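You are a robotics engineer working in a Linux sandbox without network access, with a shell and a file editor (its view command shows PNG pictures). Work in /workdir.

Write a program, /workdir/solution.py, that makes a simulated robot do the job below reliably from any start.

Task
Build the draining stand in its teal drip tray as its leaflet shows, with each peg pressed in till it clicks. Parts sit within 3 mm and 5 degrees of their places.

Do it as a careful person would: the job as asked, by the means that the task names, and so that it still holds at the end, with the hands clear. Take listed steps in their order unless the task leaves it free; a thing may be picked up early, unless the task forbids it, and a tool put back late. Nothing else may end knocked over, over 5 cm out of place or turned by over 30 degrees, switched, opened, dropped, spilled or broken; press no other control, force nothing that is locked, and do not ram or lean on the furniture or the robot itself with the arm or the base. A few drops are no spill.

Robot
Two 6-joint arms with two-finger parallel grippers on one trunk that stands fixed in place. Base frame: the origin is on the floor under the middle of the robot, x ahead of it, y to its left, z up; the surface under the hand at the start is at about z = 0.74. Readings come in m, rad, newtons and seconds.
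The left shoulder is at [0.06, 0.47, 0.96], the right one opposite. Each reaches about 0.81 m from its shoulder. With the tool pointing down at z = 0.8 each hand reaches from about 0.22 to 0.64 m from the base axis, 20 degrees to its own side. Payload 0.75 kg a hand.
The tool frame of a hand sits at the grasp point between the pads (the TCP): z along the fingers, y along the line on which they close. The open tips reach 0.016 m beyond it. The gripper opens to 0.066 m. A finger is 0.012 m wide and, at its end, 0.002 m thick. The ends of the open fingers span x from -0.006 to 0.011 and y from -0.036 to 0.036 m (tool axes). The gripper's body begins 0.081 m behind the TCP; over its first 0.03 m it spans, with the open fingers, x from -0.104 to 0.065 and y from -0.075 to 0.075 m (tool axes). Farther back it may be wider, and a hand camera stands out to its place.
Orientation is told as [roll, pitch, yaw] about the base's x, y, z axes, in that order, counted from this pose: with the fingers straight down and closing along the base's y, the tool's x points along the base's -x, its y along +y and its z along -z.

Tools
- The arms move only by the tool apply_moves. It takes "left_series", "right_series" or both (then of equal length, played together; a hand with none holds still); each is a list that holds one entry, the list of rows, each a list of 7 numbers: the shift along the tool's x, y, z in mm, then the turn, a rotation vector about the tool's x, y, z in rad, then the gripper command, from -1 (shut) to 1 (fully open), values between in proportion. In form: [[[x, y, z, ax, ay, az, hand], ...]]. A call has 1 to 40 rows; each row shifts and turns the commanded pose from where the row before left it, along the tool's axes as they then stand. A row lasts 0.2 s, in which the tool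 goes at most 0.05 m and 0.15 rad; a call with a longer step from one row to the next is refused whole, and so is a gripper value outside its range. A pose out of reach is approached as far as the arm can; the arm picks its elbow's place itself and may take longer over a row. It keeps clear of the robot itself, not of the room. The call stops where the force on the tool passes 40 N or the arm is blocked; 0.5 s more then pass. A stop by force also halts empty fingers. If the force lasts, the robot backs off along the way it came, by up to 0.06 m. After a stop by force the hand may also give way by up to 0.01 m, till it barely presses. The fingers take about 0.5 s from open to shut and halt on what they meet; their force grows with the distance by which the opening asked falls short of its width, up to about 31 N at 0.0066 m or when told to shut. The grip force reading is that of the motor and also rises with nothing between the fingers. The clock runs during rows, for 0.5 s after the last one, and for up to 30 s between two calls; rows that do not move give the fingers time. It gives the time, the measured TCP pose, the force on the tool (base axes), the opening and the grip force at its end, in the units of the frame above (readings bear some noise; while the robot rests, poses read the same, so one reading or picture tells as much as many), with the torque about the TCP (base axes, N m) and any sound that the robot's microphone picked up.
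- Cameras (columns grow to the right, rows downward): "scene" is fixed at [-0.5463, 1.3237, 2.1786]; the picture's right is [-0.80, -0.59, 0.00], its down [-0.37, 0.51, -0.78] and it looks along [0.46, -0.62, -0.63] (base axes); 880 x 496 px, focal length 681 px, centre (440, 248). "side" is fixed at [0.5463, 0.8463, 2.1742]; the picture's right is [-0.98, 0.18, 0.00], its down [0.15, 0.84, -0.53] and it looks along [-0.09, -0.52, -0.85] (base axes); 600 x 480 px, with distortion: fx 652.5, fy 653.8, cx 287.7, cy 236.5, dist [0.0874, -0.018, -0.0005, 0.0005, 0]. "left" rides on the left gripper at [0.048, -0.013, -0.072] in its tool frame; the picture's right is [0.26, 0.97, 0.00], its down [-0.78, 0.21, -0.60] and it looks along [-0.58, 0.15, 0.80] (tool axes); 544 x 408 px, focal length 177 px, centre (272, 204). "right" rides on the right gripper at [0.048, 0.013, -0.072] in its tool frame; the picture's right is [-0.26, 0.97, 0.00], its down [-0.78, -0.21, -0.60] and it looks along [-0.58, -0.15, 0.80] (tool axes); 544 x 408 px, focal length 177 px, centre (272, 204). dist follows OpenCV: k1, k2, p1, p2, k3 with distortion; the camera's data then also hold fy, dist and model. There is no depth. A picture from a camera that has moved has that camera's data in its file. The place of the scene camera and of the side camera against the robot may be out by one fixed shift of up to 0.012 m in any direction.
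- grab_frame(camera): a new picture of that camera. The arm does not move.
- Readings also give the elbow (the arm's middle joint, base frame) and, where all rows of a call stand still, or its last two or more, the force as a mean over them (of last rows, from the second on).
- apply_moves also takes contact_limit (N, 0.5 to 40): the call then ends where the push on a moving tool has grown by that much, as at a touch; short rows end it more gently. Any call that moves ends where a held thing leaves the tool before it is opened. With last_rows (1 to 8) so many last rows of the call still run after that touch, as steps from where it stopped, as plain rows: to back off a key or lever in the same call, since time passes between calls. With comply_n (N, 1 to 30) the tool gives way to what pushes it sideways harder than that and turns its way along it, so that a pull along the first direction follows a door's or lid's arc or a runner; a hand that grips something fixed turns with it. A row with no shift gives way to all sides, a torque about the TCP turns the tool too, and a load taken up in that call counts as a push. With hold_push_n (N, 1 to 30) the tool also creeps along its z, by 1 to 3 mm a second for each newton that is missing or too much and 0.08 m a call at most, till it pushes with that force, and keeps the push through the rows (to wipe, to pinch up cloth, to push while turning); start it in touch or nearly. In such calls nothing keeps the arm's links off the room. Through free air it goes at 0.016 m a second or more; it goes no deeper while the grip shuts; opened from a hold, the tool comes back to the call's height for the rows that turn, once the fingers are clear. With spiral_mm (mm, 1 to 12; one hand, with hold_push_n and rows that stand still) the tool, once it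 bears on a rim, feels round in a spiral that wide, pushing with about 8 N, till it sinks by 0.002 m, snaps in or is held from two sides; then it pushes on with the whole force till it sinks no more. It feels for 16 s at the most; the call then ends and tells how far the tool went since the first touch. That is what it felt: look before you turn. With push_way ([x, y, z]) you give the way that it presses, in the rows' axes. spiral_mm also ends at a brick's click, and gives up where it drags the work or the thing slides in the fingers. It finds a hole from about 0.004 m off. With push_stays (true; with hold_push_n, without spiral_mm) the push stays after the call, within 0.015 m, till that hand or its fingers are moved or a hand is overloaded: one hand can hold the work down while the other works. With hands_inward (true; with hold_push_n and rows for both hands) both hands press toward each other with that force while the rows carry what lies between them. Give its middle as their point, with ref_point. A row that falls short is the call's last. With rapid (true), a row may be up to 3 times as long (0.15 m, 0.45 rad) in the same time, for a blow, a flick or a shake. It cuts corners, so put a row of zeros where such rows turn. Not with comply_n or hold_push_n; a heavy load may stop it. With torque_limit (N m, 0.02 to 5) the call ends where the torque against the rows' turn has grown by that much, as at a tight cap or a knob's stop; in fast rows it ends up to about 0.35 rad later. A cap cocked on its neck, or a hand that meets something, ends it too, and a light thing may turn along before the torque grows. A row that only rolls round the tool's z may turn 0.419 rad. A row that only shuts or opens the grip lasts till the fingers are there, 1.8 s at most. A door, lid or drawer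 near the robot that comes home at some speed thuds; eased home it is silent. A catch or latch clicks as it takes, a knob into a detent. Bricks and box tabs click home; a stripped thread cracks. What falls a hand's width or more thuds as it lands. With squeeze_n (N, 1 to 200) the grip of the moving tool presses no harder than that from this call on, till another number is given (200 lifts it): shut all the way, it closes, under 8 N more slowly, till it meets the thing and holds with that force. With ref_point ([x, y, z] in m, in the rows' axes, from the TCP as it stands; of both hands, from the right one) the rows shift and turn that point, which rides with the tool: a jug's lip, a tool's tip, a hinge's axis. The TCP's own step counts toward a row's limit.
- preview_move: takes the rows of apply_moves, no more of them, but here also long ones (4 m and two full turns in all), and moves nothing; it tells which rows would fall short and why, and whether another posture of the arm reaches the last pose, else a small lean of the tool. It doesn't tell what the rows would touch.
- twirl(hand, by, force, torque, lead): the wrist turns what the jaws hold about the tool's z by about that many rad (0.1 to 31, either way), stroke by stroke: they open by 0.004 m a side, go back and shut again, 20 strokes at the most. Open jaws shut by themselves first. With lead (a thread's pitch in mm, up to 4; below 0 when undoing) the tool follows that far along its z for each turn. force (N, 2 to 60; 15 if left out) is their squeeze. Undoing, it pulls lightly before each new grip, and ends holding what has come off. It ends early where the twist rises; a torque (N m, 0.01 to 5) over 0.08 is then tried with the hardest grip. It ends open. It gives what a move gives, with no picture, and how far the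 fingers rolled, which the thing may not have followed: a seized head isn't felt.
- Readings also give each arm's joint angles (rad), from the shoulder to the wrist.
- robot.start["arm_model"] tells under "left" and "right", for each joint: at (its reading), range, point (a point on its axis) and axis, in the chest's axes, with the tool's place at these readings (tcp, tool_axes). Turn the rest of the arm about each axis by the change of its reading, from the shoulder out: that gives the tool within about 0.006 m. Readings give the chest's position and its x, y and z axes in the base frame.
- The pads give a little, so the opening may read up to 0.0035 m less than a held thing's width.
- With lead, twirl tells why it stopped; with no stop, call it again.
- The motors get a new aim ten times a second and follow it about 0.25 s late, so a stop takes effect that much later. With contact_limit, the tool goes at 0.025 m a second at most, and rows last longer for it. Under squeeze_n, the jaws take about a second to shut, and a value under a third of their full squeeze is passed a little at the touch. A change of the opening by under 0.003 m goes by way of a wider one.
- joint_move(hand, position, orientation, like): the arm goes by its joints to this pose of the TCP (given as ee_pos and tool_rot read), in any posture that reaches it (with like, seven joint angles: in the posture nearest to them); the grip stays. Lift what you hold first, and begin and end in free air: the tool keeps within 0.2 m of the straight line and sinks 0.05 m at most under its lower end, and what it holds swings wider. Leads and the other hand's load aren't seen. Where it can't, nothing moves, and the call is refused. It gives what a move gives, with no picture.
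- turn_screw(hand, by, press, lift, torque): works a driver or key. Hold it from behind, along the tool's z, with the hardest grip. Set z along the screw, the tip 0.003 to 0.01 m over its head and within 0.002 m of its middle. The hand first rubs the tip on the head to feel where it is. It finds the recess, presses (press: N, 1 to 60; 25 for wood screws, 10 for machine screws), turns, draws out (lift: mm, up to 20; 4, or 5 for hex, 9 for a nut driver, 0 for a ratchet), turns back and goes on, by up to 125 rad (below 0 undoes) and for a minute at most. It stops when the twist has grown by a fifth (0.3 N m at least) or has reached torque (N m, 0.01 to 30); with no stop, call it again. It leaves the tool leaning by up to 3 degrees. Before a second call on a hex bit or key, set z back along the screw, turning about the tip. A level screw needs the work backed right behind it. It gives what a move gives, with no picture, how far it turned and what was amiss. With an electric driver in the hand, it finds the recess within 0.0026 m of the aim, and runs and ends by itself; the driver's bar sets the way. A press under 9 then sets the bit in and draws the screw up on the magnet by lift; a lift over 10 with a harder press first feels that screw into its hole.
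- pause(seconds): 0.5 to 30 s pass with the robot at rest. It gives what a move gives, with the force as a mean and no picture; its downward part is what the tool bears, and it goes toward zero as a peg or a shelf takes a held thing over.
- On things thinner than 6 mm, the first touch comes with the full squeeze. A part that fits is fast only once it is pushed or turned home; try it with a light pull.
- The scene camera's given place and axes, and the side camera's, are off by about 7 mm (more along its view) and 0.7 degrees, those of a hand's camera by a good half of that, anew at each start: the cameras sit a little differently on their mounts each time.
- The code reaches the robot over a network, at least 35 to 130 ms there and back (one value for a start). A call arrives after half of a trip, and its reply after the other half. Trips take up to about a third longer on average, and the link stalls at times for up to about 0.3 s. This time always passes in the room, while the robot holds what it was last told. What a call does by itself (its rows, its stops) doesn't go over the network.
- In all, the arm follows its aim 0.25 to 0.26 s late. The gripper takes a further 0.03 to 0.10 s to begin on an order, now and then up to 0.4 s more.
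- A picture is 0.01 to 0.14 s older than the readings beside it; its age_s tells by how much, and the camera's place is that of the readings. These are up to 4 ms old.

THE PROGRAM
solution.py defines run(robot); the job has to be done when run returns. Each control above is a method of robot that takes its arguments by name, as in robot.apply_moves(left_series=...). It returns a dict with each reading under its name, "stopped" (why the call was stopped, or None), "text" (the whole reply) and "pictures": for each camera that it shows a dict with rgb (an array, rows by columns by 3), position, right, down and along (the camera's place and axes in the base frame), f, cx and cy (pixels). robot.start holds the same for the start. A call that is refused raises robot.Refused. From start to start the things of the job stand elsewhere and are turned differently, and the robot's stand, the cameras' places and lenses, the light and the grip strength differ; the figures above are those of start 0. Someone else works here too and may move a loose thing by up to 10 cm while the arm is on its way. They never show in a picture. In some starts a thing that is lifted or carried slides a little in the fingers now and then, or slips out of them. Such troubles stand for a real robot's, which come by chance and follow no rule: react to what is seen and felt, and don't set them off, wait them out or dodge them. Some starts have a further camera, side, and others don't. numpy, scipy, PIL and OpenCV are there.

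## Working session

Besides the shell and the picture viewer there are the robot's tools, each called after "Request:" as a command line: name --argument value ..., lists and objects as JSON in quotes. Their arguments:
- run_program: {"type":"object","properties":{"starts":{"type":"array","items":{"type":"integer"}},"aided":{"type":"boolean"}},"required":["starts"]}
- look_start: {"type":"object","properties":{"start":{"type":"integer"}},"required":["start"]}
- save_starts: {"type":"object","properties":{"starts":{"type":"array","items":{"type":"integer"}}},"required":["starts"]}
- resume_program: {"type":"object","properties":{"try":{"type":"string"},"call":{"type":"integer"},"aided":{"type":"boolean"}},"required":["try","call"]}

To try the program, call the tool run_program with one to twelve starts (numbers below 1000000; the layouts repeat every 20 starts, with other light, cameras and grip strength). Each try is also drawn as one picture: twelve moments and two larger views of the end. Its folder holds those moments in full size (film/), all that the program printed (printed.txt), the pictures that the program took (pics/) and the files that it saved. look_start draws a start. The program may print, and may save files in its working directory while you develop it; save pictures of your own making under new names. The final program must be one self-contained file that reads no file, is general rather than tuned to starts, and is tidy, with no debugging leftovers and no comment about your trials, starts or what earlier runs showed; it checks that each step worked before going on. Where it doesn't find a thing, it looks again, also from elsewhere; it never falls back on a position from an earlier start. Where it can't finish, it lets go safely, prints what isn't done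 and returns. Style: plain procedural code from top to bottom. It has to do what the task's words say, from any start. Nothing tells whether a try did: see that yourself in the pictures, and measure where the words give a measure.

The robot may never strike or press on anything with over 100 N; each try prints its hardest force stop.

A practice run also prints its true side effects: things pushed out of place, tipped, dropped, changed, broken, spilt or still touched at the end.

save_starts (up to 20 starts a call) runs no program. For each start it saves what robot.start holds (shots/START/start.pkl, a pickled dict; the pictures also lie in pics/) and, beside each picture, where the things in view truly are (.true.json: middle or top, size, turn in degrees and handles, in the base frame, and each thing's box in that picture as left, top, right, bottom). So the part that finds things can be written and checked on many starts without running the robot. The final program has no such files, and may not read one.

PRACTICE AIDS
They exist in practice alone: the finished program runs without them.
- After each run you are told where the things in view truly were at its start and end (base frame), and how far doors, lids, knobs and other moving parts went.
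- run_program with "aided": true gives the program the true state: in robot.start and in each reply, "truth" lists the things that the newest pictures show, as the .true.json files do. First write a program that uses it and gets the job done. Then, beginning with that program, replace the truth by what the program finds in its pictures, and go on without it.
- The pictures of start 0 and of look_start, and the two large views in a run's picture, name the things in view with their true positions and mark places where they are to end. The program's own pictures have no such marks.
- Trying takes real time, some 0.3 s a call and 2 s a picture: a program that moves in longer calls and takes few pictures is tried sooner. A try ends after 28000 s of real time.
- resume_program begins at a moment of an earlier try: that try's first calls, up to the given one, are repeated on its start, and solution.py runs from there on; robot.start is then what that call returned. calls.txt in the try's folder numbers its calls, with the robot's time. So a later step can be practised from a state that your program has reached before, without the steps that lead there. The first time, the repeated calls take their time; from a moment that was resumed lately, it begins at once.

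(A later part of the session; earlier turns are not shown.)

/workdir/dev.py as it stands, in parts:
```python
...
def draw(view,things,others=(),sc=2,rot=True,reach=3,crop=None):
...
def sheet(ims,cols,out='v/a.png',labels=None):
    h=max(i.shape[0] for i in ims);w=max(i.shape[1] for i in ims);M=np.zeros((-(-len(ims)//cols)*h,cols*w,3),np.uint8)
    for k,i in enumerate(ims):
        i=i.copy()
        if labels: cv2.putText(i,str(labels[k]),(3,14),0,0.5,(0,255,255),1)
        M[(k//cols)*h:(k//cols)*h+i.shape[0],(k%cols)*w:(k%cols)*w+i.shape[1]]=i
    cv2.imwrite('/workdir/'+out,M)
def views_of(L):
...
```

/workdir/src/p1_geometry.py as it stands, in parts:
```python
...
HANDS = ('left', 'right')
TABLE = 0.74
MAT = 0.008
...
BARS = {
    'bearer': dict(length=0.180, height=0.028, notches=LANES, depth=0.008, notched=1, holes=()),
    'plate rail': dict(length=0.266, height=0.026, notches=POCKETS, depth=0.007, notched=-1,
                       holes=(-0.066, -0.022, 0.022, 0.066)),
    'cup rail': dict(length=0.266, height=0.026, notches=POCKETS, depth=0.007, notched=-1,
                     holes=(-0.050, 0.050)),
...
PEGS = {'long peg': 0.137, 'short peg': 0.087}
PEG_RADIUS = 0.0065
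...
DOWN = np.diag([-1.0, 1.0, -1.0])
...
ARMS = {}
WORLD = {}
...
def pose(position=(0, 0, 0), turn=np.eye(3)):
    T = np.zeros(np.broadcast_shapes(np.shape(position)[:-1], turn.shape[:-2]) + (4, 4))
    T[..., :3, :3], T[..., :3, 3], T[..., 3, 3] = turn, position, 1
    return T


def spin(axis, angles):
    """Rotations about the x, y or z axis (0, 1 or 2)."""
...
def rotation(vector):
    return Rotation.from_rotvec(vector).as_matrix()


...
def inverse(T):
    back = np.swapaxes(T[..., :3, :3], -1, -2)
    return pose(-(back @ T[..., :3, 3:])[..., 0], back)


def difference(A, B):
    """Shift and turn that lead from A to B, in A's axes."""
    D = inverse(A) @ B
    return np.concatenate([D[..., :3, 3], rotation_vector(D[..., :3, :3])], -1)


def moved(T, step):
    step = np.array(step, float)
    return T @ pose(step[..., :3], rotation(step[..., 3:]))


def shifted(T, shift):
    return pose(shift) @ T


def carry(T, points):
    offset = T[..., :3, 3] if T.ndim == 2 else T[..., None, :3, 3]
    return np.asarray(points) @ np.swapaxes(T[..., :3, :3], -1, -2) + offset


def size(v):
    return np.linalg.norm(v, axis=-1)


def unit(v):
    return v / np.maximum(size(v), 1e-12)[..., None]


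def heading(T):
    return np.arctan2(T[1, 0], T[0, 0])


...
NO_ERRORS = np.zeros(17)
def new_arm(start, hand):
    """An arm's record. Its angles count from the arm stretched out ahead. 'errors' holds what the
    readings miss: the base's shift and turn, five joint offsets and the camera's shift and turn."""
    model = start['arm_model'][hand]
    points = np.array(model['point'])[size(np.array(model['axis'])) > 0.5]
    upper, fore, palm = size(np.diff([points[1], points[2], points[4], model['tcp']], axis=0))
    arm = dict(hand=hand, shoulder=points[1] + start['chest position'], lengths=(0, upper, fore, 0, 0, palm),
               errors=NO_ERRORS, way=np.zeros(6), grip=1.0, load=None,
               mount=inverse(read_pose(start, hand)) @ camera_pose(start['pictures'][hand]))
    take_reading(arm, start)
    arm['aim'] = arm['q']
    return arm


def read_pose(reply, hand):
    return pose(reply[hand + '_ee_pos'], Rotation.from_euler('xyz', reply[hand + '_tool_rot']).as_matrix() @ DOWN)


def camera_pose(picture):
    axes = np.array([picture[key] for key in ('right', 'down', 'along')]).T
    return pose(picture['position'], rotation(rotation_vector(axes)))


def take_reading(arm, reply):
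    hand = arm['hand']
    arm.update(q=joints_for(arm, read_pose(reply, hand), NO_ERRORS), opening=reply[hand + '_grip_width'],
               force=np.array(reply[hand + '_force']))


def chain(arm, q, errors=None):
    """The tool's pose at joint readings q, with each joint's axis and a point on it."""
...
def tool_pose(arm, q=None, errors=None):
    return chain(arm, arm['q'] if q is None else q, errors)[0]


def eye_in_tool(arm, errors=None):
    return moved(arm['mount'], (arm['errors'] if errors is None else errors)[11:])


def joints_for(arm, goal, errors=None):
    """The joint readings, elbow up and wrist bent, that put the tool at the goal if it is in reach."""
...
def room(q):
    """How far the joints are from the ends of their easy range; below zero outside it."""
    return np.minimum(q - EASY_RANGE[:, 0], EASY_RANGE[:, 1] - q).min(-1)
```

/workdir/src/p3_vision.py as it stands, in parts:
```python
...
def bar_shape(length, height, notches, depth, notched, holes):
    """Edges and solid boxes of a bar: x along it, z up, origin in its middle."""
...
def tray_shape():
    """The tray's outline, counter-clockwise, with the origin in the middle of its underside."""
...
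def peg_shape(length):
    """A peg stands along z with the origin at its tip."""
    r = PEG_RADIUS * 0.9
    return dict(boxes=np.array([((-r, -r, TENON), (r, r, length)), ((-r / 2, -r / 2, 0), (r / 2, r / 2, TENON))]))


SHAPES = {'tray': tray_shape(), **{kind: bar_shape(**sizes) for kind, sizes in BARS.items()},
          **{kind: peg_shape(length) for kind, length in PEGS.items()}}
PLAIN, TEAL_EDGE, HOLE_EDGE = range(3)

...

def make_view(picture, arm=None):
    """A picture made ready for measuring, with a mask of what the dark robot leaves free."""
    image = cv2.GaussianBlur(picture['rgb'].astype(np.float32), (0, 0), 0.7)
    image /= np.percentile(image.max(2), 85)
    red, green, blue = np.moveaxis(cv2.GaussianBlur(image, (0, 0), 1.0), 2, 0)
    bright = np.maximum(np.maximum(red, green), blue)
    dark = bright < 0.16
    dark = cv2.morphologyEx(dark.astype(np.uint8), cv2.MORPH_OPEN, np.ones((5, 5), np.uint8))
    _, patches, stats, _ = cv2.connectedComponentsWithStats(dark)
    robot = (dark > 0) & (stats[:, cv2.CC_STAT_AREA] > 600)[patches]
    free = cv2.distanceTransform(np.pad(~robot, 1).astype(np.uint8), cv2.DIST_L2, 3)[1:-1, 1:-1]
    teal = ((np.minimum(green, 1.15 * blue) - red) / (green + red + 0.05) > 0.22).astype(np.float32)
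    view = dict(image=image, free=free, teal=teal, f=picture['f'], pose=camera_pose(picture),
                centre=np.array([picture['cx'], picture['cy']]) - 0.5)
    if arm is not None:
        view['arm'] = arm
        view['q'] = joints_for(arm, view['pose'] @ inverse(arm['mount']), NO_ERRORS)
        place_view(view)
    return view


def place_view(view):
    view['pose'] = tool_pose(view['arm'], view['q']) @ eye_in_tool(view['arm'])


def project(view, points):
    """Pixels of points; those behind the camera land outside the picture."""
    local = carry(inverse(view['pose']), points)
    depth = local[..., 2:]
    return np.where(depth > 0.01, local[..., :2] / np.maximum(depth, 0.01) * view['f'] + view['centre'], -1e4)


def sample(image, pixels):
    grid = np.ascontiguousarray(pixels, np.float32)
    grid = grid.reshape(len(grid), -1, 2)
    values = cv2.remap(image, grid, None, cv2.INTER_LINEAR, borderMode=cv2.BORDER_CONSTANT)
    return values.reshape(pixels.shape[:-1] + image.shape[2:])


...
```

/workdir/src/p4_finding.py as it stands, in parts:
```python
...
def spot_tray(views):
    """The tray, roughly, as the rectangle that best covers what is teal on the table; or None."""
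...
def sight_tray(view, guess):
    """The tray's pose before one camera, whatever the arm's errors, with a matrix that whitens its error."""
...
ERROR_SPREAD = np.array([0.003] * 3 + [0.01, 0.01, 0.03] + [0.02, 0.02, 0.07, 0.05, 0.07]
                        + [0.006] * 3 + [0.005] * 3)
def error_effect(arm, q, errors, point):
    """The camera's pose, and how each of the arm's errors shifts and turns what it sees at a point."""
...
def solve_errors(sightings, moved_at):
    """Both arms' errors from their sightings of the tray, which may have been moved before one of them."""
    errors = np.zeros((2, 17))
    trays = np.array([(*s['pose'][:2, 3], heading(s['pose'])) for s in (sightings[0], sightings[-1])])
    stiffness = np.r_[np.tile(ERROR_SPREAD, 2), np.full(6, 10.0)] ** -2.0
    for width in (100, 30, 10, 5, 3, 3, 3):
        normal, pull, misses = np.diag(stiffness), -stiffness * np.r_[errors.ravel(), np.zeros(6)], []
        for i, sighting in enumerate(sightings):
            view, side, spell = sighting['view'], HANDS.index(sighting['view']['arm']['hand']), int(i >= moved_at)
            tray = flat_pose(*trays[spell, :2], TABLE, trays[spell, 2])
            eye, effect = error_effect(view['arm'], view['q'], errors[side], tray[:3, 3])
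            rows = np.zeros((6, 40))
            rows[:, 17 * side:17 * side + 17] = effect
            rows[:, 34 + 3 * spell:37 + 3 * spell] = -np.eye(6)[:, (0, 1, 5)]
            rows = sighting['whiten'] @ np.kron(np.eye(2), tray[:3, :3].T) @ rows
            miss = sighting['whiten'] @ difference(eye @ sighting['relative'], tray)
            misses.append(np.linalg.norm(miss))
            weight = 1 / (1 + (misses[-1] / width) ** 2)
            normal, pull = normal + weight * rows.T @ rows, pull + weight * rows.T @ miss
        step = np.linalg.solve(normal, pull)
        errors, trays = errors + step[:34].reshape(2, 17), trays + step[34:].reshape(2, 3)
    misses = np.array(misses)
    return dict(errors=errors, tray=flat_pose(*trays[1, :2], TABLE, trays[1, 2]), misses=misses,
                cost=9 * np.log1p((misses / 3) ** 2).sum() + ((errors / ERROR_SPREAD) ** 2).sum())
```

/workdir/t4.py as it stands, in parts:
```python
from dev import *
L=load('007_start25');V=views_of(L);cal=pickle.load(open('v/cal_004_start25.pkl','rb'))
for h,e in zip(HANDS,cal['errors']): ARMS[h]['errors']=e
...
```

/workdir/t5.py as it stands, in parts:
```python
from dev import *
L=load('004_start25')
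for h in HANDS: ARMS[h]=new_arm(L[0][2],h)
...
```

View /workdir/v/a.png

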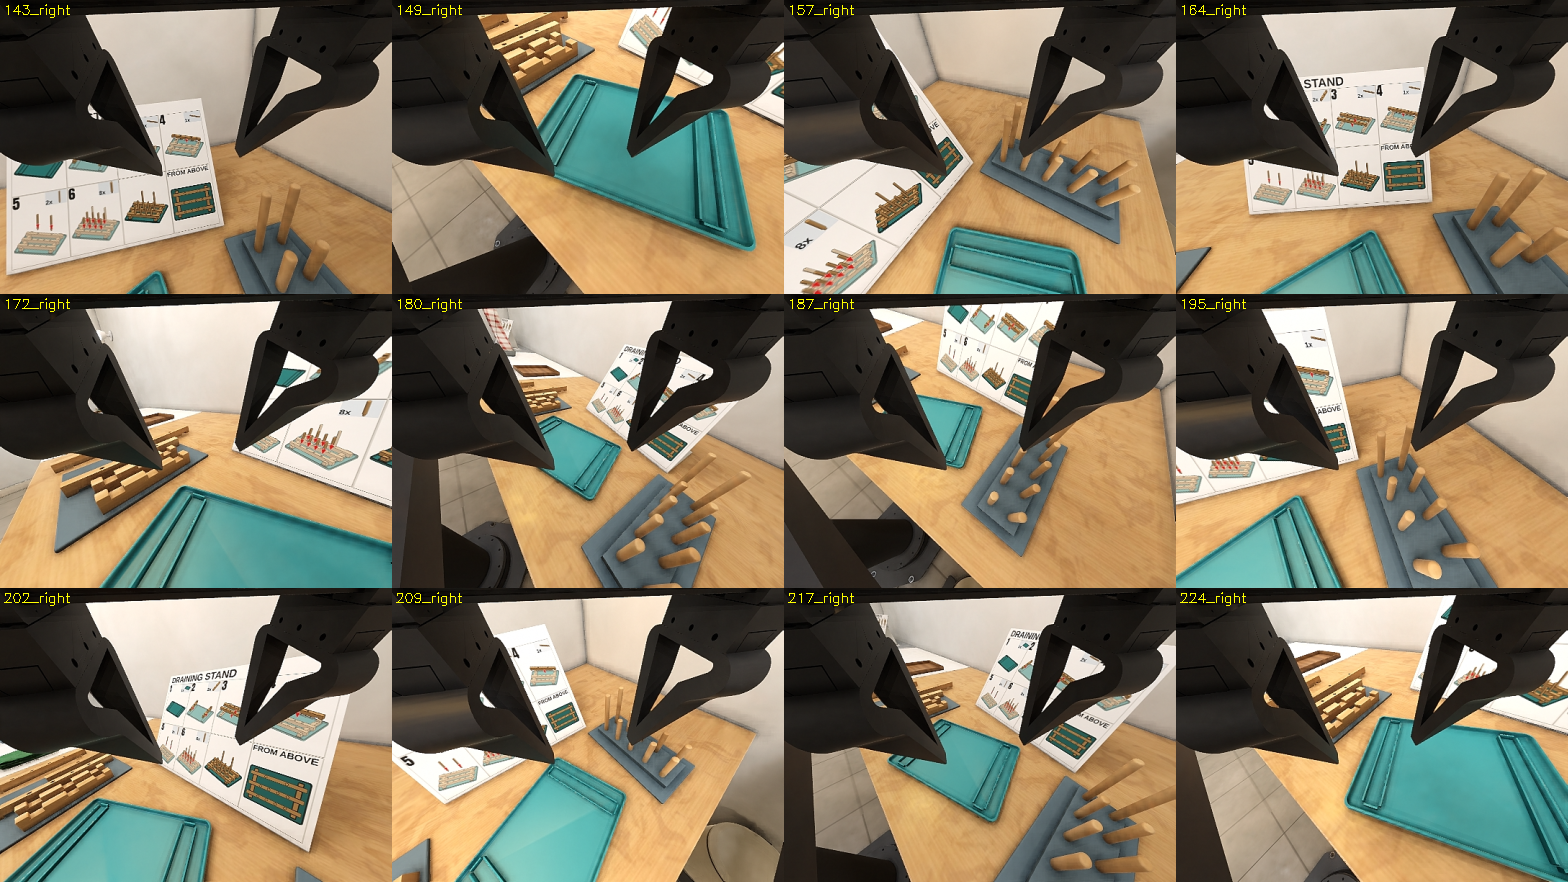

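```bash
cd /workdir; cat > src/p2_motion.py <<'EOF'


# ---------------------------------------------------------------- keeping clear

def finger_points():
    """Points on the surface of the finger at +y, with its inner face at y = 0."""
    points = []
    for z, near, far, thick in FINGER_CUTS:
        across = np.linspace(near, far, 2 + int((far - near) / 0.011))
        points += [(x, thick, z) for x in across] + [(x, y, z) for x in (near, far) for y in (0, thick / 2)]
    return np.c_[points, np.zeros(len(points))]


FINGER_CUTS = np.array([(16, -4, 9, 3), (8, -6, 11, 5), (0, -8, 12, 10), (-10, -11, 14.5, 14.5),
                        (-20, -16, 16, 20), (-30, -19, 19, 23), (-40, -23, 23, 26.5), (-50, -26, 28, 27),
                        (-60, -22, 22, 30), (-70, -21, 21, 30)]) / 1000
FINGER = finger_points()
FINGER_BALLS = np.array([(2.5, 2, 10, 9), (1, 6, -5, 14), (0, 11, -25, 21), (0, 14, -50, 28)]) / 1000
PALM = np.array([(x, y, -85, 20) for x in (-22, 9) for y in range(-63, 64, 21)]
                + [(47, y, -82, 21) for y in (-13, 13)]
                + [(x, y, -107, 25) for x in (-50, -72, -94) for y in (-14, 14)]
                + [(0, 0, z, 45) for z in (-125, -160, -200)]) / 1000
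WIDEST = 0.066
AMPLE = 0.04


def hand_balls(opening, finger=FINGER):
    """The hand as balls (x, y, z, radius) in its own axes."""
    finger = finger + (0, opening / 2, 0, 0)
    return np.vstack([finger, finger * (1, -1, 1, 1), PALM])


def load_balls(kind, hold):
    """A held part as balls along its length."""
    low, high = SHAPES[kind]['bounds']
    axis = np.eye(3)[np.argmax(high - low)]
    radius = PEG_RADIUS if kind in PEGS else 0.016
    line = (low + high) / 2 + np.linspace(-1, 1, 17)[:, None] * axis * ((high - low).max() / 2 - radius / 2)
    return np.c_[carry(hold, line), np.full(len(line), radius)]


def arm_balls(arm, q, balls):
    """Centres and radii of the given balls of the hand and of balls along the arm."""
    tool, _, pivots = chain(arm, q)
    share = np.linspace(0.2, 1, 5)[:, None]
    links = [pivots[..., i:i + 1, :] * (1 - share) + pivots[..., i + 1:i + 2, :] * share for i in (1, 2)]
    return np.concatenate([carry(tool, balls[:, :3]), *links], -2), np.r_[balls[:, 3], np.full(10, 0.05)]


def ball_gaps(centres, radii, other_centres, other_radii):
    squares = ((centres ** 2).sum(-1)[..., :, None] + (other_centres ** 2).sum(-1)[..., None, :]
               - 2 * centres @ np.swapaxes(other_centres, -1, -2))
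    return (np.sqrt(np.maximum(squares, 0)) - radii[:, None] - other_radii).min((-1, -2))


def box_gaps(thing, points):
    low, high = SHAPES[thing['kind']]['bounds']
    beyond = np.abs(carry(inverse(thing['pose']), points) - (low + high) / 2) - (high - low) / 2
    return size(np.maximum(beyond, 0)) + np.minimum(beyond.max(-1), 0)


def corners(thing):
    low, high = SHAPES[thing['kind']]['bounds']
    return carry(thing['pose'], np.where(np.indices((2, 2, 2)).reshape(3, -1).T, high, low))


def room_gaps(tools, balls, things):
    """For each pose of the tool, the least distance of its balls from the table and the things."""
    centres, radii = carry(tools, balls[:, :3]), balls[:, 3]
    low, high = (centres - radii[:, None]).min(1), (centres + radii[:, None]).max(1)
    gaps = np.minimum((centres[..., 2] - radii - MAT * (radii > 0.018)).min(1) - TABLE, AMPLE)
    for thing in things:
        box = corners(thing)
        near = ((low < box.max(0) + AMPLE) & (high > box.min(0) - AMPLE)).all(1)
        if near.any():
            gaps[near] = np.minimum(gaps[near], (box_gaps(thing, centres[near]) - radii).min(1))
    return gaps


def partner(arm):
    return ARMS[HANDS[1 - HANDS.index(arm['hand'])]]


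def things_but(*excepted):
    return [thing for thing in WORLD['things'] if not any(thing is other for other in excepted)]


def clearance(arm, q):
    """For each posture, the least distance of the arm and its load from all else."""
    load = [load_balls(arm['load']['kind'], arm['hold'])] if arm['load'] else []
    gaps = room_gaps(tool_pose(arm, q), np.vstack([hand_balls(arm['opening']), *load]), things_but(arm['load']))
    other = partner(arm)
    own = arm_balls(arm, q, np.vstack([hand_balls(arm['opening'], FINGER_BALLS), *load]))
    return np.minimum(gaps, ball_gaps(*own, *arm_balls(other, other['q'], hand_balls(other['opening'], FINGER_BALLS))))


def joint_line(start, goal):
    return np.linspace(start, goal, 2 + int(np.abs(goal - start).max() / 0.025))


def find_route(arm, goal):
    """The shortest of many routes by the joints that keeps clear, as its corners; or None."""
    start, chance = arm['q'], WORLD['chance']
    ends = np.array([start, goal])
    end_gaps, end_places = clearance(arm, ends), tool_pose(arm, ends)[:, :3, 3]
    raised = [ends - (0, rise, -rise * bend, 0, 0, 0) for rise in (0.1, 0.2, 0.35, 0.5) for bend in (0.0, 0.7)]
    routes = [[]] + [[via[0]] for via in raised] + [[via[1]] for via in raised] + raised
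    for count in (1, 2):
        shares = np.sort(chance.uniform(0, 1, (120, count, 1)), axis=1)
        routes += list(start + shares * (goal - start) + chance.normal(
            (0, -0.3, 0.2, 0, 0, 0), (0.2, 0.2, 0.3, 0.3, 0.3, 0.5), (120, count, 6)))
    routes = [np.array([start, *vias, goal]) for vias in routes if all(room(via) > -0.02 for via in vias)]
    for route in sorted(routes, key=lambda r: size(np.diff(r, axis=0) * (1, 1, 0.7, 0.3, 0.3, 0.2)).sum()):
        path = np.vstack([joint_line(a, b) for a, b in zip(route, route[1:])])
        away = size(tool_pose(arm, path)[:, None, :3, 3] - end_places)
        needed = np.minimum((end_gaps - 0.004 + 0.15 * away).min(1), 0.028)
        if all((clearance(arm, path[part]) > needed[part]).all() for part in (slice(2, None, 5), slice(None))):
            return route
    return None


# ---------------------------------------------------------------- moving

class Trouble(Exception):
    """A step did not work and has to be begun anew."""


SLACK = np.array([0.0006, 0.0006, 0.0008, 0.0015, 0.0015, 0.004])


def lag(arm, q):
    """The joints' sag under the arm's weight, and the half width of their friction's dead band."""
    _, upper, fore, _, _, palm = arm['lengths']
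    tool = tool_pose(arm, q)
    upper, fore = upper * np.cos(q[..., 1]), fore * np.cos(q[..., 1] + q[..., 2])
    palm = palm * (tool[..., 0, 2] * np.cos(q[..., 0]) + tool[..., 1, 2] * np.sin(q[..., 0]))
    sag, band = np.zeros(q.shape), np.zeros(q.shape) + (0.005, 0, 0.0075, 0.001, 0.001, 0.006)
    sag[..., 1], sag[..., 2] = -0.055 * upper - 0.028 * fore - 0.020 * palm, -0.035 * fore
    band[..., 1] = 0.0016 + 0.03 * (upper + 0.6 * fore + 0.3 * palm)
    return sag, band


def aim_for(arm, q, way):
    sag, band = lag(arm, q)
    return q + sag + way * band


def send(arm, steps, **options):
    """Plays steps of the tool (shifts and turns) and takes the readings."""
    rows = np.c_[np.asarray(steps) * (1000, 1000, 1000, 1, 1, 1), np.full(len(steps), arm['grip'])]
    reply = WORLD['robot'].apply_moves(**{arm['hand'] + '_series': [rows.tolist()]}, **options)
    for each in ARMS.values():
        take_reading(each, reply)
        if each['load']:
            each['load']['pose'] = tool_pose(each) @ each['hold']
    return reply


def anchor(arm):
    """Takes the commanded posture to be the one that leaves a free arm where it is."""
    arm['aim'], arm['meant'] = aim_for(arm, arm['q'], arm['way']), arm['q']


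def follow(arm, path, pace, **options):
    """Leads the arm along a path of postures, allowing for sag and friction. pace is its longest step."""
    steps = difference(tool_pose(arm, path[:-1]), tool_pose(arm, path[1:]))
    gone = np.r_[0, np.cumsum(np.maximum(size(steps[:, :3]), 0.3 * size(steps[:, 3:])) + 1e-9)]
    count = 2 + int(np.ceil(gone[-1] / pace))
    ease = np.cumsum(np.minimum(np.minimum(np.arange(count) + 1, count - np.arange(count)), 3))
    stations = np.array([np.interp(ease / ease[-1] * gone[-1], gone, joint) for joint in path.T]).T
    ways, turned_at = [], path[0]
    for i, station in enumerate(stations):
        ahead = stations[min(i + 2, count - 1)] - turned_at
        arm['way'] = np.where(np.abs(ahead) > SLACK, np.sign(ahead), arm['way'])
        turned_at = np.where((station - turned_at) * arm['way'] > 0, station, turned_at)
        ways.append(arm['way'])
    aims = np.vstack([arm['aim'], aim_for(arm, stations, np.array(ways))])
    poses = tool_pose(arm, aims, NO_ERRORS)
    steps = difference(poses[:-1], poses[1:])
    parts = np.ceil(np.maximum(size(steps[:, :3]) / 0.049, size(steps[:, 3:]) / 0.149) + 1e-9).astype(int)
    steps = np.vstack([np.repeat(steps / parts[:, None], parts, axis=0), np.zeros(6)])
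    arm['aim'], arm['meant'] = aims[-1], path[-1]
    for first in range(0, len(steps), 40):
        reply = send(arm, steps[first:first + 40], **options)
        if reply['stopped']:
            arm['way'] = np.zeros(6)
            anchor(arm)
            break
    return reply


def move(arm, path, pace):
    """Follows a path through free air."""
    reply = follow(arm, path, pace)
    anchor(arm)
    if reply['stopped']:
        raise Trouble('the %s arm was stopped: %s' % (arm['hand'], reply['stopped']))


def travel(arm, goal):
    route = find_route(arm, goal)
    if route is None:
        raise Trouble('the %s arm has no clear route' % arm['hand'])
    for corner in route[1:]:
        move(arm, joint_line(arm['q'], corner), 0.03 if arm['load'] else 0.04)


def straight(arm, goal):
    """The postures on the tool's straight way from where it is meant to be to the goal."""
    start = tool_pose(arm, arm['meant'])
    path = joints_for(arm, moved(start, np.linspace(0, 1, 16)[:, None] * difference(start, goal)))
    if room(path).min() < min(-0.1, room(path[0]) - 0.02) or np.abs(np.diff(path, axis=0)).max() > 0.3:
        raise Trouble('the way is beyond the %s arm' % arm['hand'])
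    return path


def glide(arm, goal, pace=0.01):
    move(arm, straight(arm, goal), pace)


def settle(arm, goal, points=((0, 0, 0),), within=0.0007, tries=5):
    """Corrects the tool's pose till the given points, in its axes, are where the goal would put them."""
    for _ in range(tries):
        miss = carry(tool_pose(arm), points) - carry(goal, points)
        if size(miss * (1, 1, 0.5)).max() < within:
            break
        glide(arm, goal)


def set_grip(arm, opening, **options):
    arm['grip'] = float(np.clip(2 * opening / WIDEST - 1, -1, 1))
    return send(arm, np.zeros((4, 6)), **options)
EOF
python3 - <<'EOF'
s=open('/workdir/src/p1_geometry.py').read()
s=s.replace("    arm['aim'] = arm['q']\n","    anchor(arm)\n")
open('/workdir/src/p1_geometry.py','w').write(s)
s=open('/workdir/src/p3_vision.py').read()
s=s.replace("""SHAPES = {'tray': tray_shape(), **{kind: bar_shape(**sizes) for kind, sizes in BARS.items()},
          **{kind: peg_shape(length) for kind, length in PEGS.items()}}
""","""def with_bounds(shape):
    return dict(shape, bounds=(shape['boxes'][:, 0].min(0), shape['boxes'][:, 1].max(0)))


SHAPES = {kind: with_bounds(shape) for kind, shape in {
    'tray': tray_shape(), 'leaflet': dict(boxes=np.array([((0, -0.25, 0), (0.2, 0.25, 0.28))])),
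    'beyond': dict(boxes=np.array([((0, -0.25, 0), (0.2, 0.3, 0.28))])),
    'peg zone': dict(boxes=np.array([((0.25, -0.5, 0), (0.7, -0.2, 0.15))])),
    **{kind: bar_shape(**sizes) for kind, sizes in BARS.items()},
    **{kind: peg_shape(length) for kind, length in PEGS.items()}}.items()}
""")
s=s.replace('''def make_view(picture, arm=None):''','''def finger_mask(arm, lens):
    """Where the hand's own fingers may be in its camera's picture."""
    mask = np.zeros(lens['shape'], np.uint8)
    for finger in np.split(hand_balls(arm['opening'])[:2 * len(FINGER), :3], 2):
        pixels = project(dict(lens, pose=eye_in_tool(arm)), finger)
        cv2.fillConvexPoly(mask, cv2.convexHull(pixels[pixels[:, 0] > -5e3].astype(np.int32)), 1)
    return mask > 0


def make_view(picture, arm=None):''')
s=s.replace("""    dark = bright < 0.16
""","""    view = dict(image=image, shape=bright.shape, f=picture['f'], pose=camera_pose(picture),
                centre=np.array([picture['cx'], picture['cy']]) - 0.5)
    dark = bright < (0.16 if arm is None else np.where(finger_mask(arm, view), 0.33, 0.16))
""")
s=s.replace("""    view = dict(image=image, free=free, teal=teal, f=picture['f'], pose=camera_pose(picture),
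                centre=np.array([picture['cx'], picture['cy']]) - 0.5)
    if arm""","""    view.update(free=free, teal=teal)
    if arm""")
open('/workdir/src/p3_vision.py','w').write(s)
EOF
cat > t6.py <<'EOF'
from dev import *
L=load('004_start25');V=views_of(L)
cal=pickle.load(open('v/cal_004_start25.pkl','rb'))
ims=[]
for e in (0,1):
  for v in (V[3],V[40]):
    a=v['arm'];a['errors']=cal['errors'][HANDS.index(a['hand'])]*e
    im=draw(v,[],sc=1,rot=False);m=finger_mask(a,v).astype(np.uint8)
    cv2.drawContours(im,cv2.findContours(m,cv2.RETR_LIST,cv2.CHAIN_APPROX_NONE)[0],-1,(0,255,0),1);ims.append(im)
sheet(ims,2)
EOF
python3 t6.py
```

```text
(no output)
```

View /workdir/v/a.png

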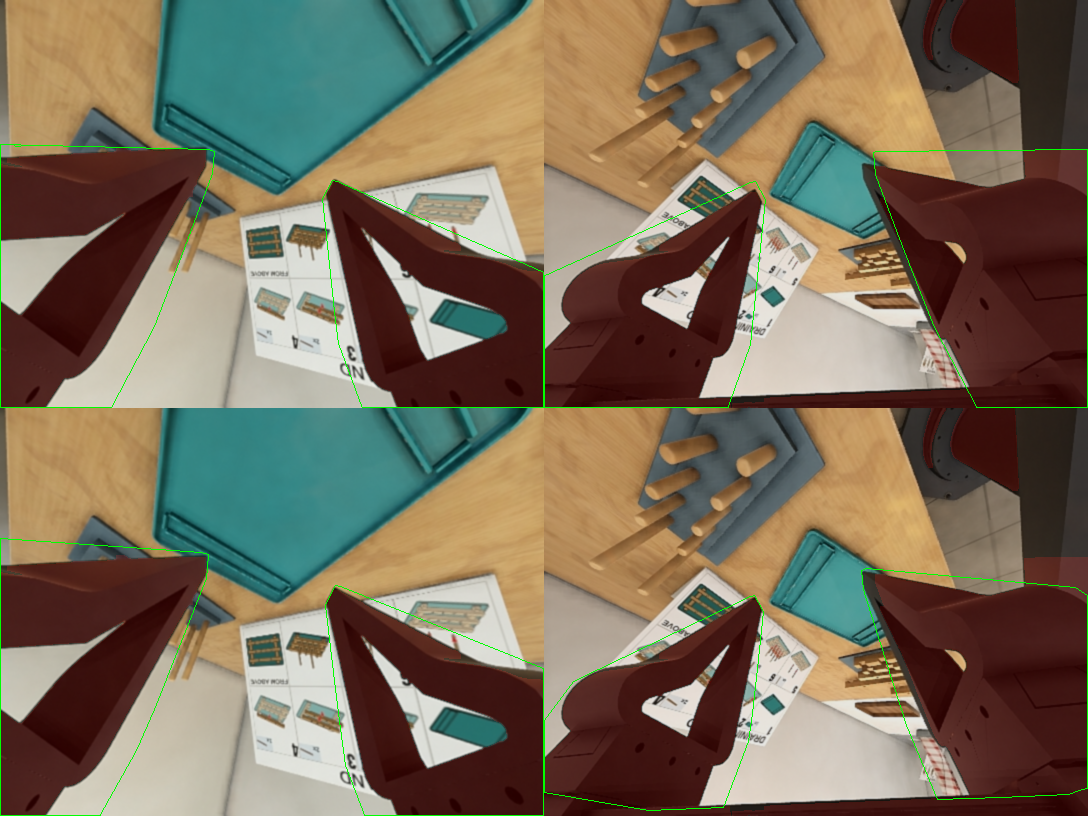

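```bash
cd /workdir; python3 - <<'EOF'
s=open('/workdir/src/p3_vision.py').read()
s=s.replace("""        cv2.fillConvexPoly(mask, cv2.convexHull(pixels[pixels[:, 0] > -5e3].astype(np.int32)), 1)
    return mask > 0
""","""        hull = cv2.convexHull(pixels[pixels[:, 0] > -5e3].astype(np.int32))
        cv2.polylines(cv2.fillConvexPoly(mask, hull, 1), [hull], True, 1, 24)
    mask[-24:] = 1
    return mask > 0
""")
open('/workdir/src/p3_vision.py','w').write(s)
s=open('/workdir/src/p1_geometry.py').read()
s=s.replace("""               mount=inverse(read_pose(start, hand)) @ camera_pose(start['pictures'][hand]))
""","""               mount=inverse(read_pose(start, hand)) @ camera_pose(start['pictures'][hand]),
               lens=lens_of(start['pictures'][hand]))
""").replace('''def take_reading(arm, reply):''','''def lens_of(picture):
    return dict(shape=picture['rgb'].shape[:2], f=picture['f'], centre=np.array([picture['cx'], picture['cy']]) - 0.5)


def take_reading(arm, reply):''')
open('/workdir/src/p1_geometry.py','w').write(s)
s=open('/workdir/src/p3_vision.py').read()
s=s.replace("""    view = dict(image=image, shape=bright.shape, f=picture['f'], pose=camera_pose(picture),
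                centre=np.array([picture['cx'], picture['cy']]) - 0.5)
""","""    view = dict(lens_of(picture), image=image, pose=camera_pose(picture))
""").replace("def finger_mask(arm, lens):","def finger_mask(arm):").replace("np.zeros(lens['shape']","np.zeros(arm['lens']['shape']").replace("dict(lens, pose=eye","dict(arm['lens'], pose=eye").replace("finger_mask(arm, view)","finger_mask(arm)")
open('/workdir/src/p3_vision.py','w').write(s)
EOF
cat > src/p6_looking.py <<'EOF'


# ---------------------------------------------------------------- looking around

def look(arm):
    picture = WORLD['robot'].grab_frame(camera=arm['hand'])['pictures'][arm['hand']]
    return make_view(picture, arm)


def viewpoints(arm, points, lowest, count=400):
    """Clear postures with the hand somewhere over the points."""
    chance, tries = WORLD['chance'], 30 * count
    places = chance.uniform([*(points.min(0)[:2] - 0.12), lowest], [*(points.max(0)[:2] + 0.12), lowest + 0.16], (tries, 3))
    turns = rotation(chance.normal(0, (0.35, 0.35, 0), (tries, 3))) @ spin(2, chance.uniform(-np.pi, np.pi, tries))
    q = joints_for(arm, pose(places, turns @ DOWN))
    q = q[(room(q) > 0.08) & (np.abs(q[:, 3]) < 1.4) & (places[:, 0] > 0.17) & (np.abs(places[:, 1] - 0.05) < 0.52)]
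    return q[:2 * count][clearance(arm, q[:2 * count]) > 0.035][:count]


def sight_quality(arm, q, points):
    """How well the hand's camera sees each point from each posture: near, steep and past the fingers."""
    eyes = tool_pose(arm, q) @ eye_in_tool(arm)
    free = cv2.erode(np.pad(~finger_mask(arm), 1).astype(np.float32), np.ones((15, 15)))[1:-1, 1:-1]
    rays = eyes[:, None, :3, 3] - points
    shown = sample(free, project(dict(arm['lens'], pose=eyes), points))
    return shown * np.maximum(unit(rays)[..., 2], 0) * (0.22 / np.maximum(size(rays), 0.19)) ** 2


def visit(arm, postures):
    """Takes a picture from each of the postures that can be reached, nearest first."""
    postures = list(postures)
    while postures:
        goal = postures.pop(int(np.argmin([size((q - arm['q']) * (2, 2, 1, 1, 1, 0.7)) for q in postures])))
        if find_route(arm, goal) is not None:
            travel(arm, goal)
            yield look(arm)


def survey(arm, points, count, lowest=0.86):
    """Pictures that together show the points well."""
    q = viewpoints(arm, points, lowest)
    if len(q) == 0:
        return []
    quality, seen, chosen = sight_quality(arm, q, points), np.zeros(len(points)), []
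    for _ in range(min(count, len(q))):
        gain = -np.exp(-(seen + quality)).sum(1)
        gain[chosen] = -np.inf
        chosen.append(int(gain.argmax()))
        seen += quality[chosen[-1]]
    return list(visit(arm, q[chosen]))


def table_points(x, y):
    grid = np.mgrid[x[0]:x[1]:0.03, y[0]:y[1]:0.03].reshape(2, -1).T
    return np.c_[grid, np.full(len(grid), TABLE + 0.02)]


def park(arm):
    """Takes the hand up and to its own side."""
    side = np.sign(arm['shoulder'][1])
    goal = joints_for(arm, pose((0.29, 0.44 * side, 1.02), DOWN))
    if np.abs(goal - arm['q']).max() > 0.1:
        travel(arm, goal)


def telling_postures(arm, tray, count):
    """Postures from which sightings of the tray tell most about the arm's errors."""
    rim = carry(tray['pose'], SHAPES['tray']['edges'][::6, :3])
    q = viewpoints(arm, rim, 0.87, 1500)
    quality = sight_quality(arm, q, rim)
    worth = quality.mean(1) * (quality > 0).mean(1) ** 3
    best = np.argsort(-worth)[:len(q) // 4]
    effects = np.array([error_effect(arm, each, arm['errors'], tray['pose'][:3, 3])[1] for each in q[best]])
    effects = np.concatenate([effects, np.tile(-np.eye(6)[:, (0, 1, 5)], (len(best), 1, 1))], 2)
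    effects *= np.sqrt(worth[best, None, None]) / np.array([0.0005] * 3 + [0.002] * 3)[:, None]
    gains, known, chosen = np.swapaxes(effects, 1, 2) @ effects, np.diag(np.r_[ERROR_SPREAD, 1, 1, 1] ** -2.0), []
    for _ in range(count):
        merit = np.linalg.slogdet(known + gains)[1]
        merit[chosen] = -np.inf
        chosen.append(int(merit.argmax()))
        known = known + gains[chosen[-1]]
    return q[best[chosen]]


def calibrate(tray):
    """Measures both arms' errors on the tray and returns the pictures taken since it last moved."""
    sightings = []
    for arm in ARMS.values():
        park(partner(arm))
        for count in (5, 7, 5, 5):
            for view in visit(arm, telling_postures(arm, tray, count)):
                sighting = sight_tray(view, tray)
                sightings += [sighting] if sighting else []
            if not sightings:
                continue
            result = solve_errors(sightings, 0)
            if (result['misses'] > 6).sum() > 1:
                result = min((solve_errors(sightings, at) for at in range(len(sightings))), key=lambda r: r['cost'])
            tray['pose'] = result['tray']
            for each, errors in zip(ARMS.values(), result['errors']):
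                each['errors'] = errors
            if sum(s['view']['arm'] is arm and miss < 6 for s, miss in zip(sightings, result['misses'])) >= 10:
                break
        else:
            raise Trouble('the %s arm could not measure itself on the tray' % arm['hand'])
    views = [sighting['view'] for sighting in sightings[result['moved_at']:]]
    for view in views:
        place_view(view)
    note('calibration', result['moved_at'], result['misses'], result['errors'] * 1000, tray['pose'][:2, 3] * 1000, np.degrees(heading(tray['pose'])))
    return views
EOF
sed -i "s/misses=misses,$/misses=misses, moved_at=moved_at,/" src/p4_finding.py
cat > rec.py <<'EOF'


# ---- development only
import pickle, time, traceback
np.set_printoptions(linewidth=220, suppress=True, precision=1)
LOG = []
TAG = [None]
def note(*a):
    print('[%d]' % len(LOG), *[np.round(x, 2) if isinstance(x, (float, np.floating)) else x for x in a], flush=True)
def plain(o):
    if isinstance(o, dict): return {k: plain(v) for k, v in o.items() if k not in ('information', 'views')}
    if isinstance(o, (list, tuple)): return [plain(v) for v in o]
    return o.copy() if isinstance(o, np.ndarray) else o
class Rec:
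    def __init__(s, robot):
        s.r = robot; LOG.append(('start', {}, robot.start)); s.start = robot.start; s.Refused = robot.Refused
    def __getattr__(s, n):
        f = getattr(s.r, n)
        def g(**k):
            o = f(**k)
            state = plain(dict(things=WORLD.get('things'), arms=ARMS)) if n == 'grab_frame' else plain({h: dict(aim=a['aim'], meant=a['meant'], way=a['way'], errors=a['errors']) for h, a in ARMS.items()})
            LOG.append((n, dict(k, tag=TAG[0], state=state), o)); return o
        return g
_run = run
def run(robot):
    t0 = time.process_time()
    try: _run(Rec(robot))
    except Exception: print(traceback.format_exc())
    finally:
        pickle.dump(LOG, open('log.pkl', 'wb'))
        print('cpu %.0f calls %d pictures %d' % (time.process_time() - t0, len(LOG), sum(l[0] == 'grab_frame' for l in LOG)))
EOF
cat > build.sh <<'EOF'
#!/bin/bash
# build.sh [experiment file]: development build with recording
cd /workdir; cat src/p*.py $1 rec.py > solution.py; python3 -c "import ast;ast.parse(open('solution.py').read())"; wc -l solution.py
EOF
chmod +x build.sh
cat > e1.py <<'EOF'


def begin(robot):
    WORLD.update(robot=robot, chance=np.random.default_rng(1), things=[])
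    ARMS.update({hand: new_arm(robot.start, hand) for hand in HANDS})
    tray = spot_tray([make_view(p) for p in robot.start['pictures'].values()])
    far = corners(tray)[:, 0].max()
    WORLD['things'] = [tray, dict(kind='beyond', pose=pose((far + 0.04, 0, TABLE), spin(1, 0.3))), dict(kind='peg zone', pose=pose((0, 0, TABLE)))]
    return tray


def run(robot):
    tray = begin(robot)
    TAG[0] = 'cal'
    calibrate(tray)
    TAG[0] = 'survey'
    survey(ARMS['right'], table_points((0.24, 0.68), (-0.48, -0.05)), 6, 0.9)
    park(ARMS['right'])
    arm = ARMS['left']
    survey(arm, table_points((0.22, 0.70), (-0.1, 0.58)), 10)
    TAG[0] = 'settle'
    for q in viewpoints(arm, table_points((0.35, 0.55), (0.0, 0.4)), 0.86, 30)[:2]:
        travel(arm, q)
        for shift in ((0, 0, 0), (0.002, -0.001, 0), (0, 0, -0.02)):
            goal = shifted(tool_pose(arm, q), shift)
            out = [difference(goal, tool_pose(arm))[:3] * 1000]
            for _ in range(3):
                glide(arm, goal); out.append(difference(goal, tool_pose(arm))[:3] * 1000)
            note(*out)
EOF
./build.sh e1.py
cat > fake.py <<'EOF'
# dry run without the simulator: replays start pictures
from dev import *
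import dev
exec(open('e1.py').read(),dev.__dict__)
class R: pass
for s in (0,11,12):
    r=R();r.start=pickle.load(open(f'shots/{s}/start.pkl','rb'))
    tray=dev.begin(r)
    for h in HANDS:
        a=ARMS[h];t=time.time()
        g=joints_for(a,pose((0.29,0.44*np.sign(a['shoulder'][1]),1.02),DOWN));print(room(g),find_route(a,g) is not None,time.time()-t)
        o=partner(a);keep=o['q'];o['q']=joints_for(o,pose((0.29,0.44*np.sign(o['shoulder'][1]),1.02),DOWN))
        Q=telling_postures(a,tray,7);print(s,h,time.time()-t);print(np.c_[Q,tool_pose(a,Q)[:,:3,3]])
        print([None if r is None else len(r) for r in [find_route(a,q) for q in Q]],time.time()-t);o['q']=keep
EOF
python3 fake.py
```

```text
909 solution.py
0.40918439753666025 True 0.023809432983398438
0 left 0.8737678527832031
[[-1.36 -0.87  0.96  0.53  1.55  1.85  0.26  0.02  0.99]
 [-0.45 -1.04  1.6  -0.9   0.94 -0.3   0.42  0.16  0.92]
 [-0.26 -0.69  0.96 -0.82  1.52  1.44  0.5   0.2   0.94]
 [-1.27 -1.67  2.21  0.9   0.48 -2.17  0.23  0.16  0.97]
 [-1.15 -0.74  0.76 -0.43  0.88 -1.87  0.27 -0.15  1.02]
 [-0.74 -1.53  1.86 -0.09  0.84  2.49  0.33  0.21  0.98]
 [-1.32 -0.72  1.07  0.48  1.41 -0.2   0.27  0.03  0.88]]
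[2, 2, 2, 2, 2, 2, 2] 1.0660490989685059
0.40916262680550997 True 0.021869182586669922
0 right 0.7582402229309082
[[ 1.38 -1.09  1.29 -0.51  1.    1.13  0.24  0.02  1.01]
 [ 0.24 -0.94  1.28  0.58  1.59 -2.2   0.43 -0.27  0.95]
 [ 1.38 -0.83  0.97 -0.58  1.61 -1.59  0.25 -0.03  0.98]
 [ 0.25 -1.24  1.7   0.84  1.09  0.21  0.41 -0.24  0.97]
 [ 0.95 -1.59  1.78 -0.38  1.53 -0.37  0.27 -0.3   1.02]
 [ 1.37 -1.61  2.16 -0.94  0.72 -0.46  0.23 -0.17  0.96]
 [ 0.16 -1.44  1.74  0.75  1.25 -1.57  0.38 -0.29  1.02]]
[2, 2, 2, 2, 2, 2, 2] 0.9388883113861084
0.40965189197781493 True 0.024497509002685547
11 left 0.8398730754852295
[[-0.96 -1.08  1.15 -0.05  1.35  2.47  0.32  0.08  1.01]
 [-0.42 -1.34  2.04 -0.99  0.87 -0.14  0.32  0.21  0.92]
 [-1.26 -1.46  1.71  0.24  0.9  -0.65  0.22  0.09  1.01]
 [-0.2  -1.03  1.55 -0.82  1.39  1.66  0.41  0.25  0.94]
 [-1.4  -1.3   2.07  0.49  1.18 -0.27  0.19  0.25  0.88]
 [-0.87 -1.89  2.17 -0.02  0.89  2.33  0.23  0.26  0.98]
 [-1.38 -0.66  0.5   0.33  1.63 -1.48  0.23 -0.06  1.01]]
[2, 2, 2, 2, 2, 2, 2] 1.0222563743591309
0.40959726508403804 True 0.021484375
11 right 0.7890419960021973
[[ 0.48 -0.77  0.88  0.51  1.7  -2.43  0.44 -0.17  0.97]
 [ 1.41 -1.09  1.24 -0.45  1.24  1.63  0.22 -0.01  1.01]
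 [ 0.3  -1.17  1.36  0.61  1.43  0.25  0.42 -0.24  1.02]
 [ 1.32 -1.54  1.74 -0.3   1.65 -0.02  0.18 -0.24  1.02]
 [ 1.31 -1.19  1.54 -0.37  0.87 -2.22  0.23 -0.03  0.96]
 [ 0.45 -1.68  1.98  0.74  1.06 -1.35  0.29 -0.23  1.02]
 [ 0.78 -0.53  0.74  0.35  1.71 -1.13  0.36 -0.07  0.88]]
[2, 2, 2, 2, 2, 2, 2] 0.9806444644927979
0.40898613031749265 True 0.022076845169067383
12 left 0.6587998867034912
[[-1.18 -0.79  0.84  0.54  1.5   2.03  0.35  0.03  0.99]
 [-0.33 -0.77  1.14 -0.81  1.14 -0.38  0.52  0.17  0.92]
 [-1.19 -1.34  1.9   1.05  0.56 -1.31  0.31  0.09  0.96]
 [-0.53 -1.32  1.62 -0.19  0.9   2.75  0.42  0.23  0.98]
 [-0.35 -0.58  0.64 -0.72  1.4   2.78  0.56  0.15  0.96]
 [-1.28 -1.02  1.72  1.3   0.87  1.86  0.33  0.07  0.91]
 [-1.24 -0.9   1.01  0.61  1.28 -1.32  0.34  0.01  1.01]]
[2, 2, 2, 2, 2, 2, 2] 0.8112893104553223
0.4089761202822504 True 0.022580385208129883
12 right 0.7295112609863281
[[ 0.36 -0.79  0.83  0.54  1.34 -0.18  0.54 -0.18  1.  ]
 [ 1.03 -1.    1.27 -0.82  1.22 -2.57  0.43 -0.12  0.99]
 [ 1.32 -0.79  1.54 -1.34  1.18  0.24  0.35 -0.07  0.89]
 [ 0.12 -0.97  1.06  0.65  1.36 -2.7   0.54 -0.29  1.03]
 [ 1.2  -0.97  1.11 -0.42  0.97  0.9   0.33  0.03  1.01]
 [ 0.09 -1.34  1.98  1.    1.31 -1.95  0.33 -0.28  0.96]
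 [ 0.77 -0.57  0.76 -0.12  1.43 -0.92  0.47 -0.11  0.87]]
[2, 2, 3, 2, 2, 2, 3] 0.9528841972351074
```

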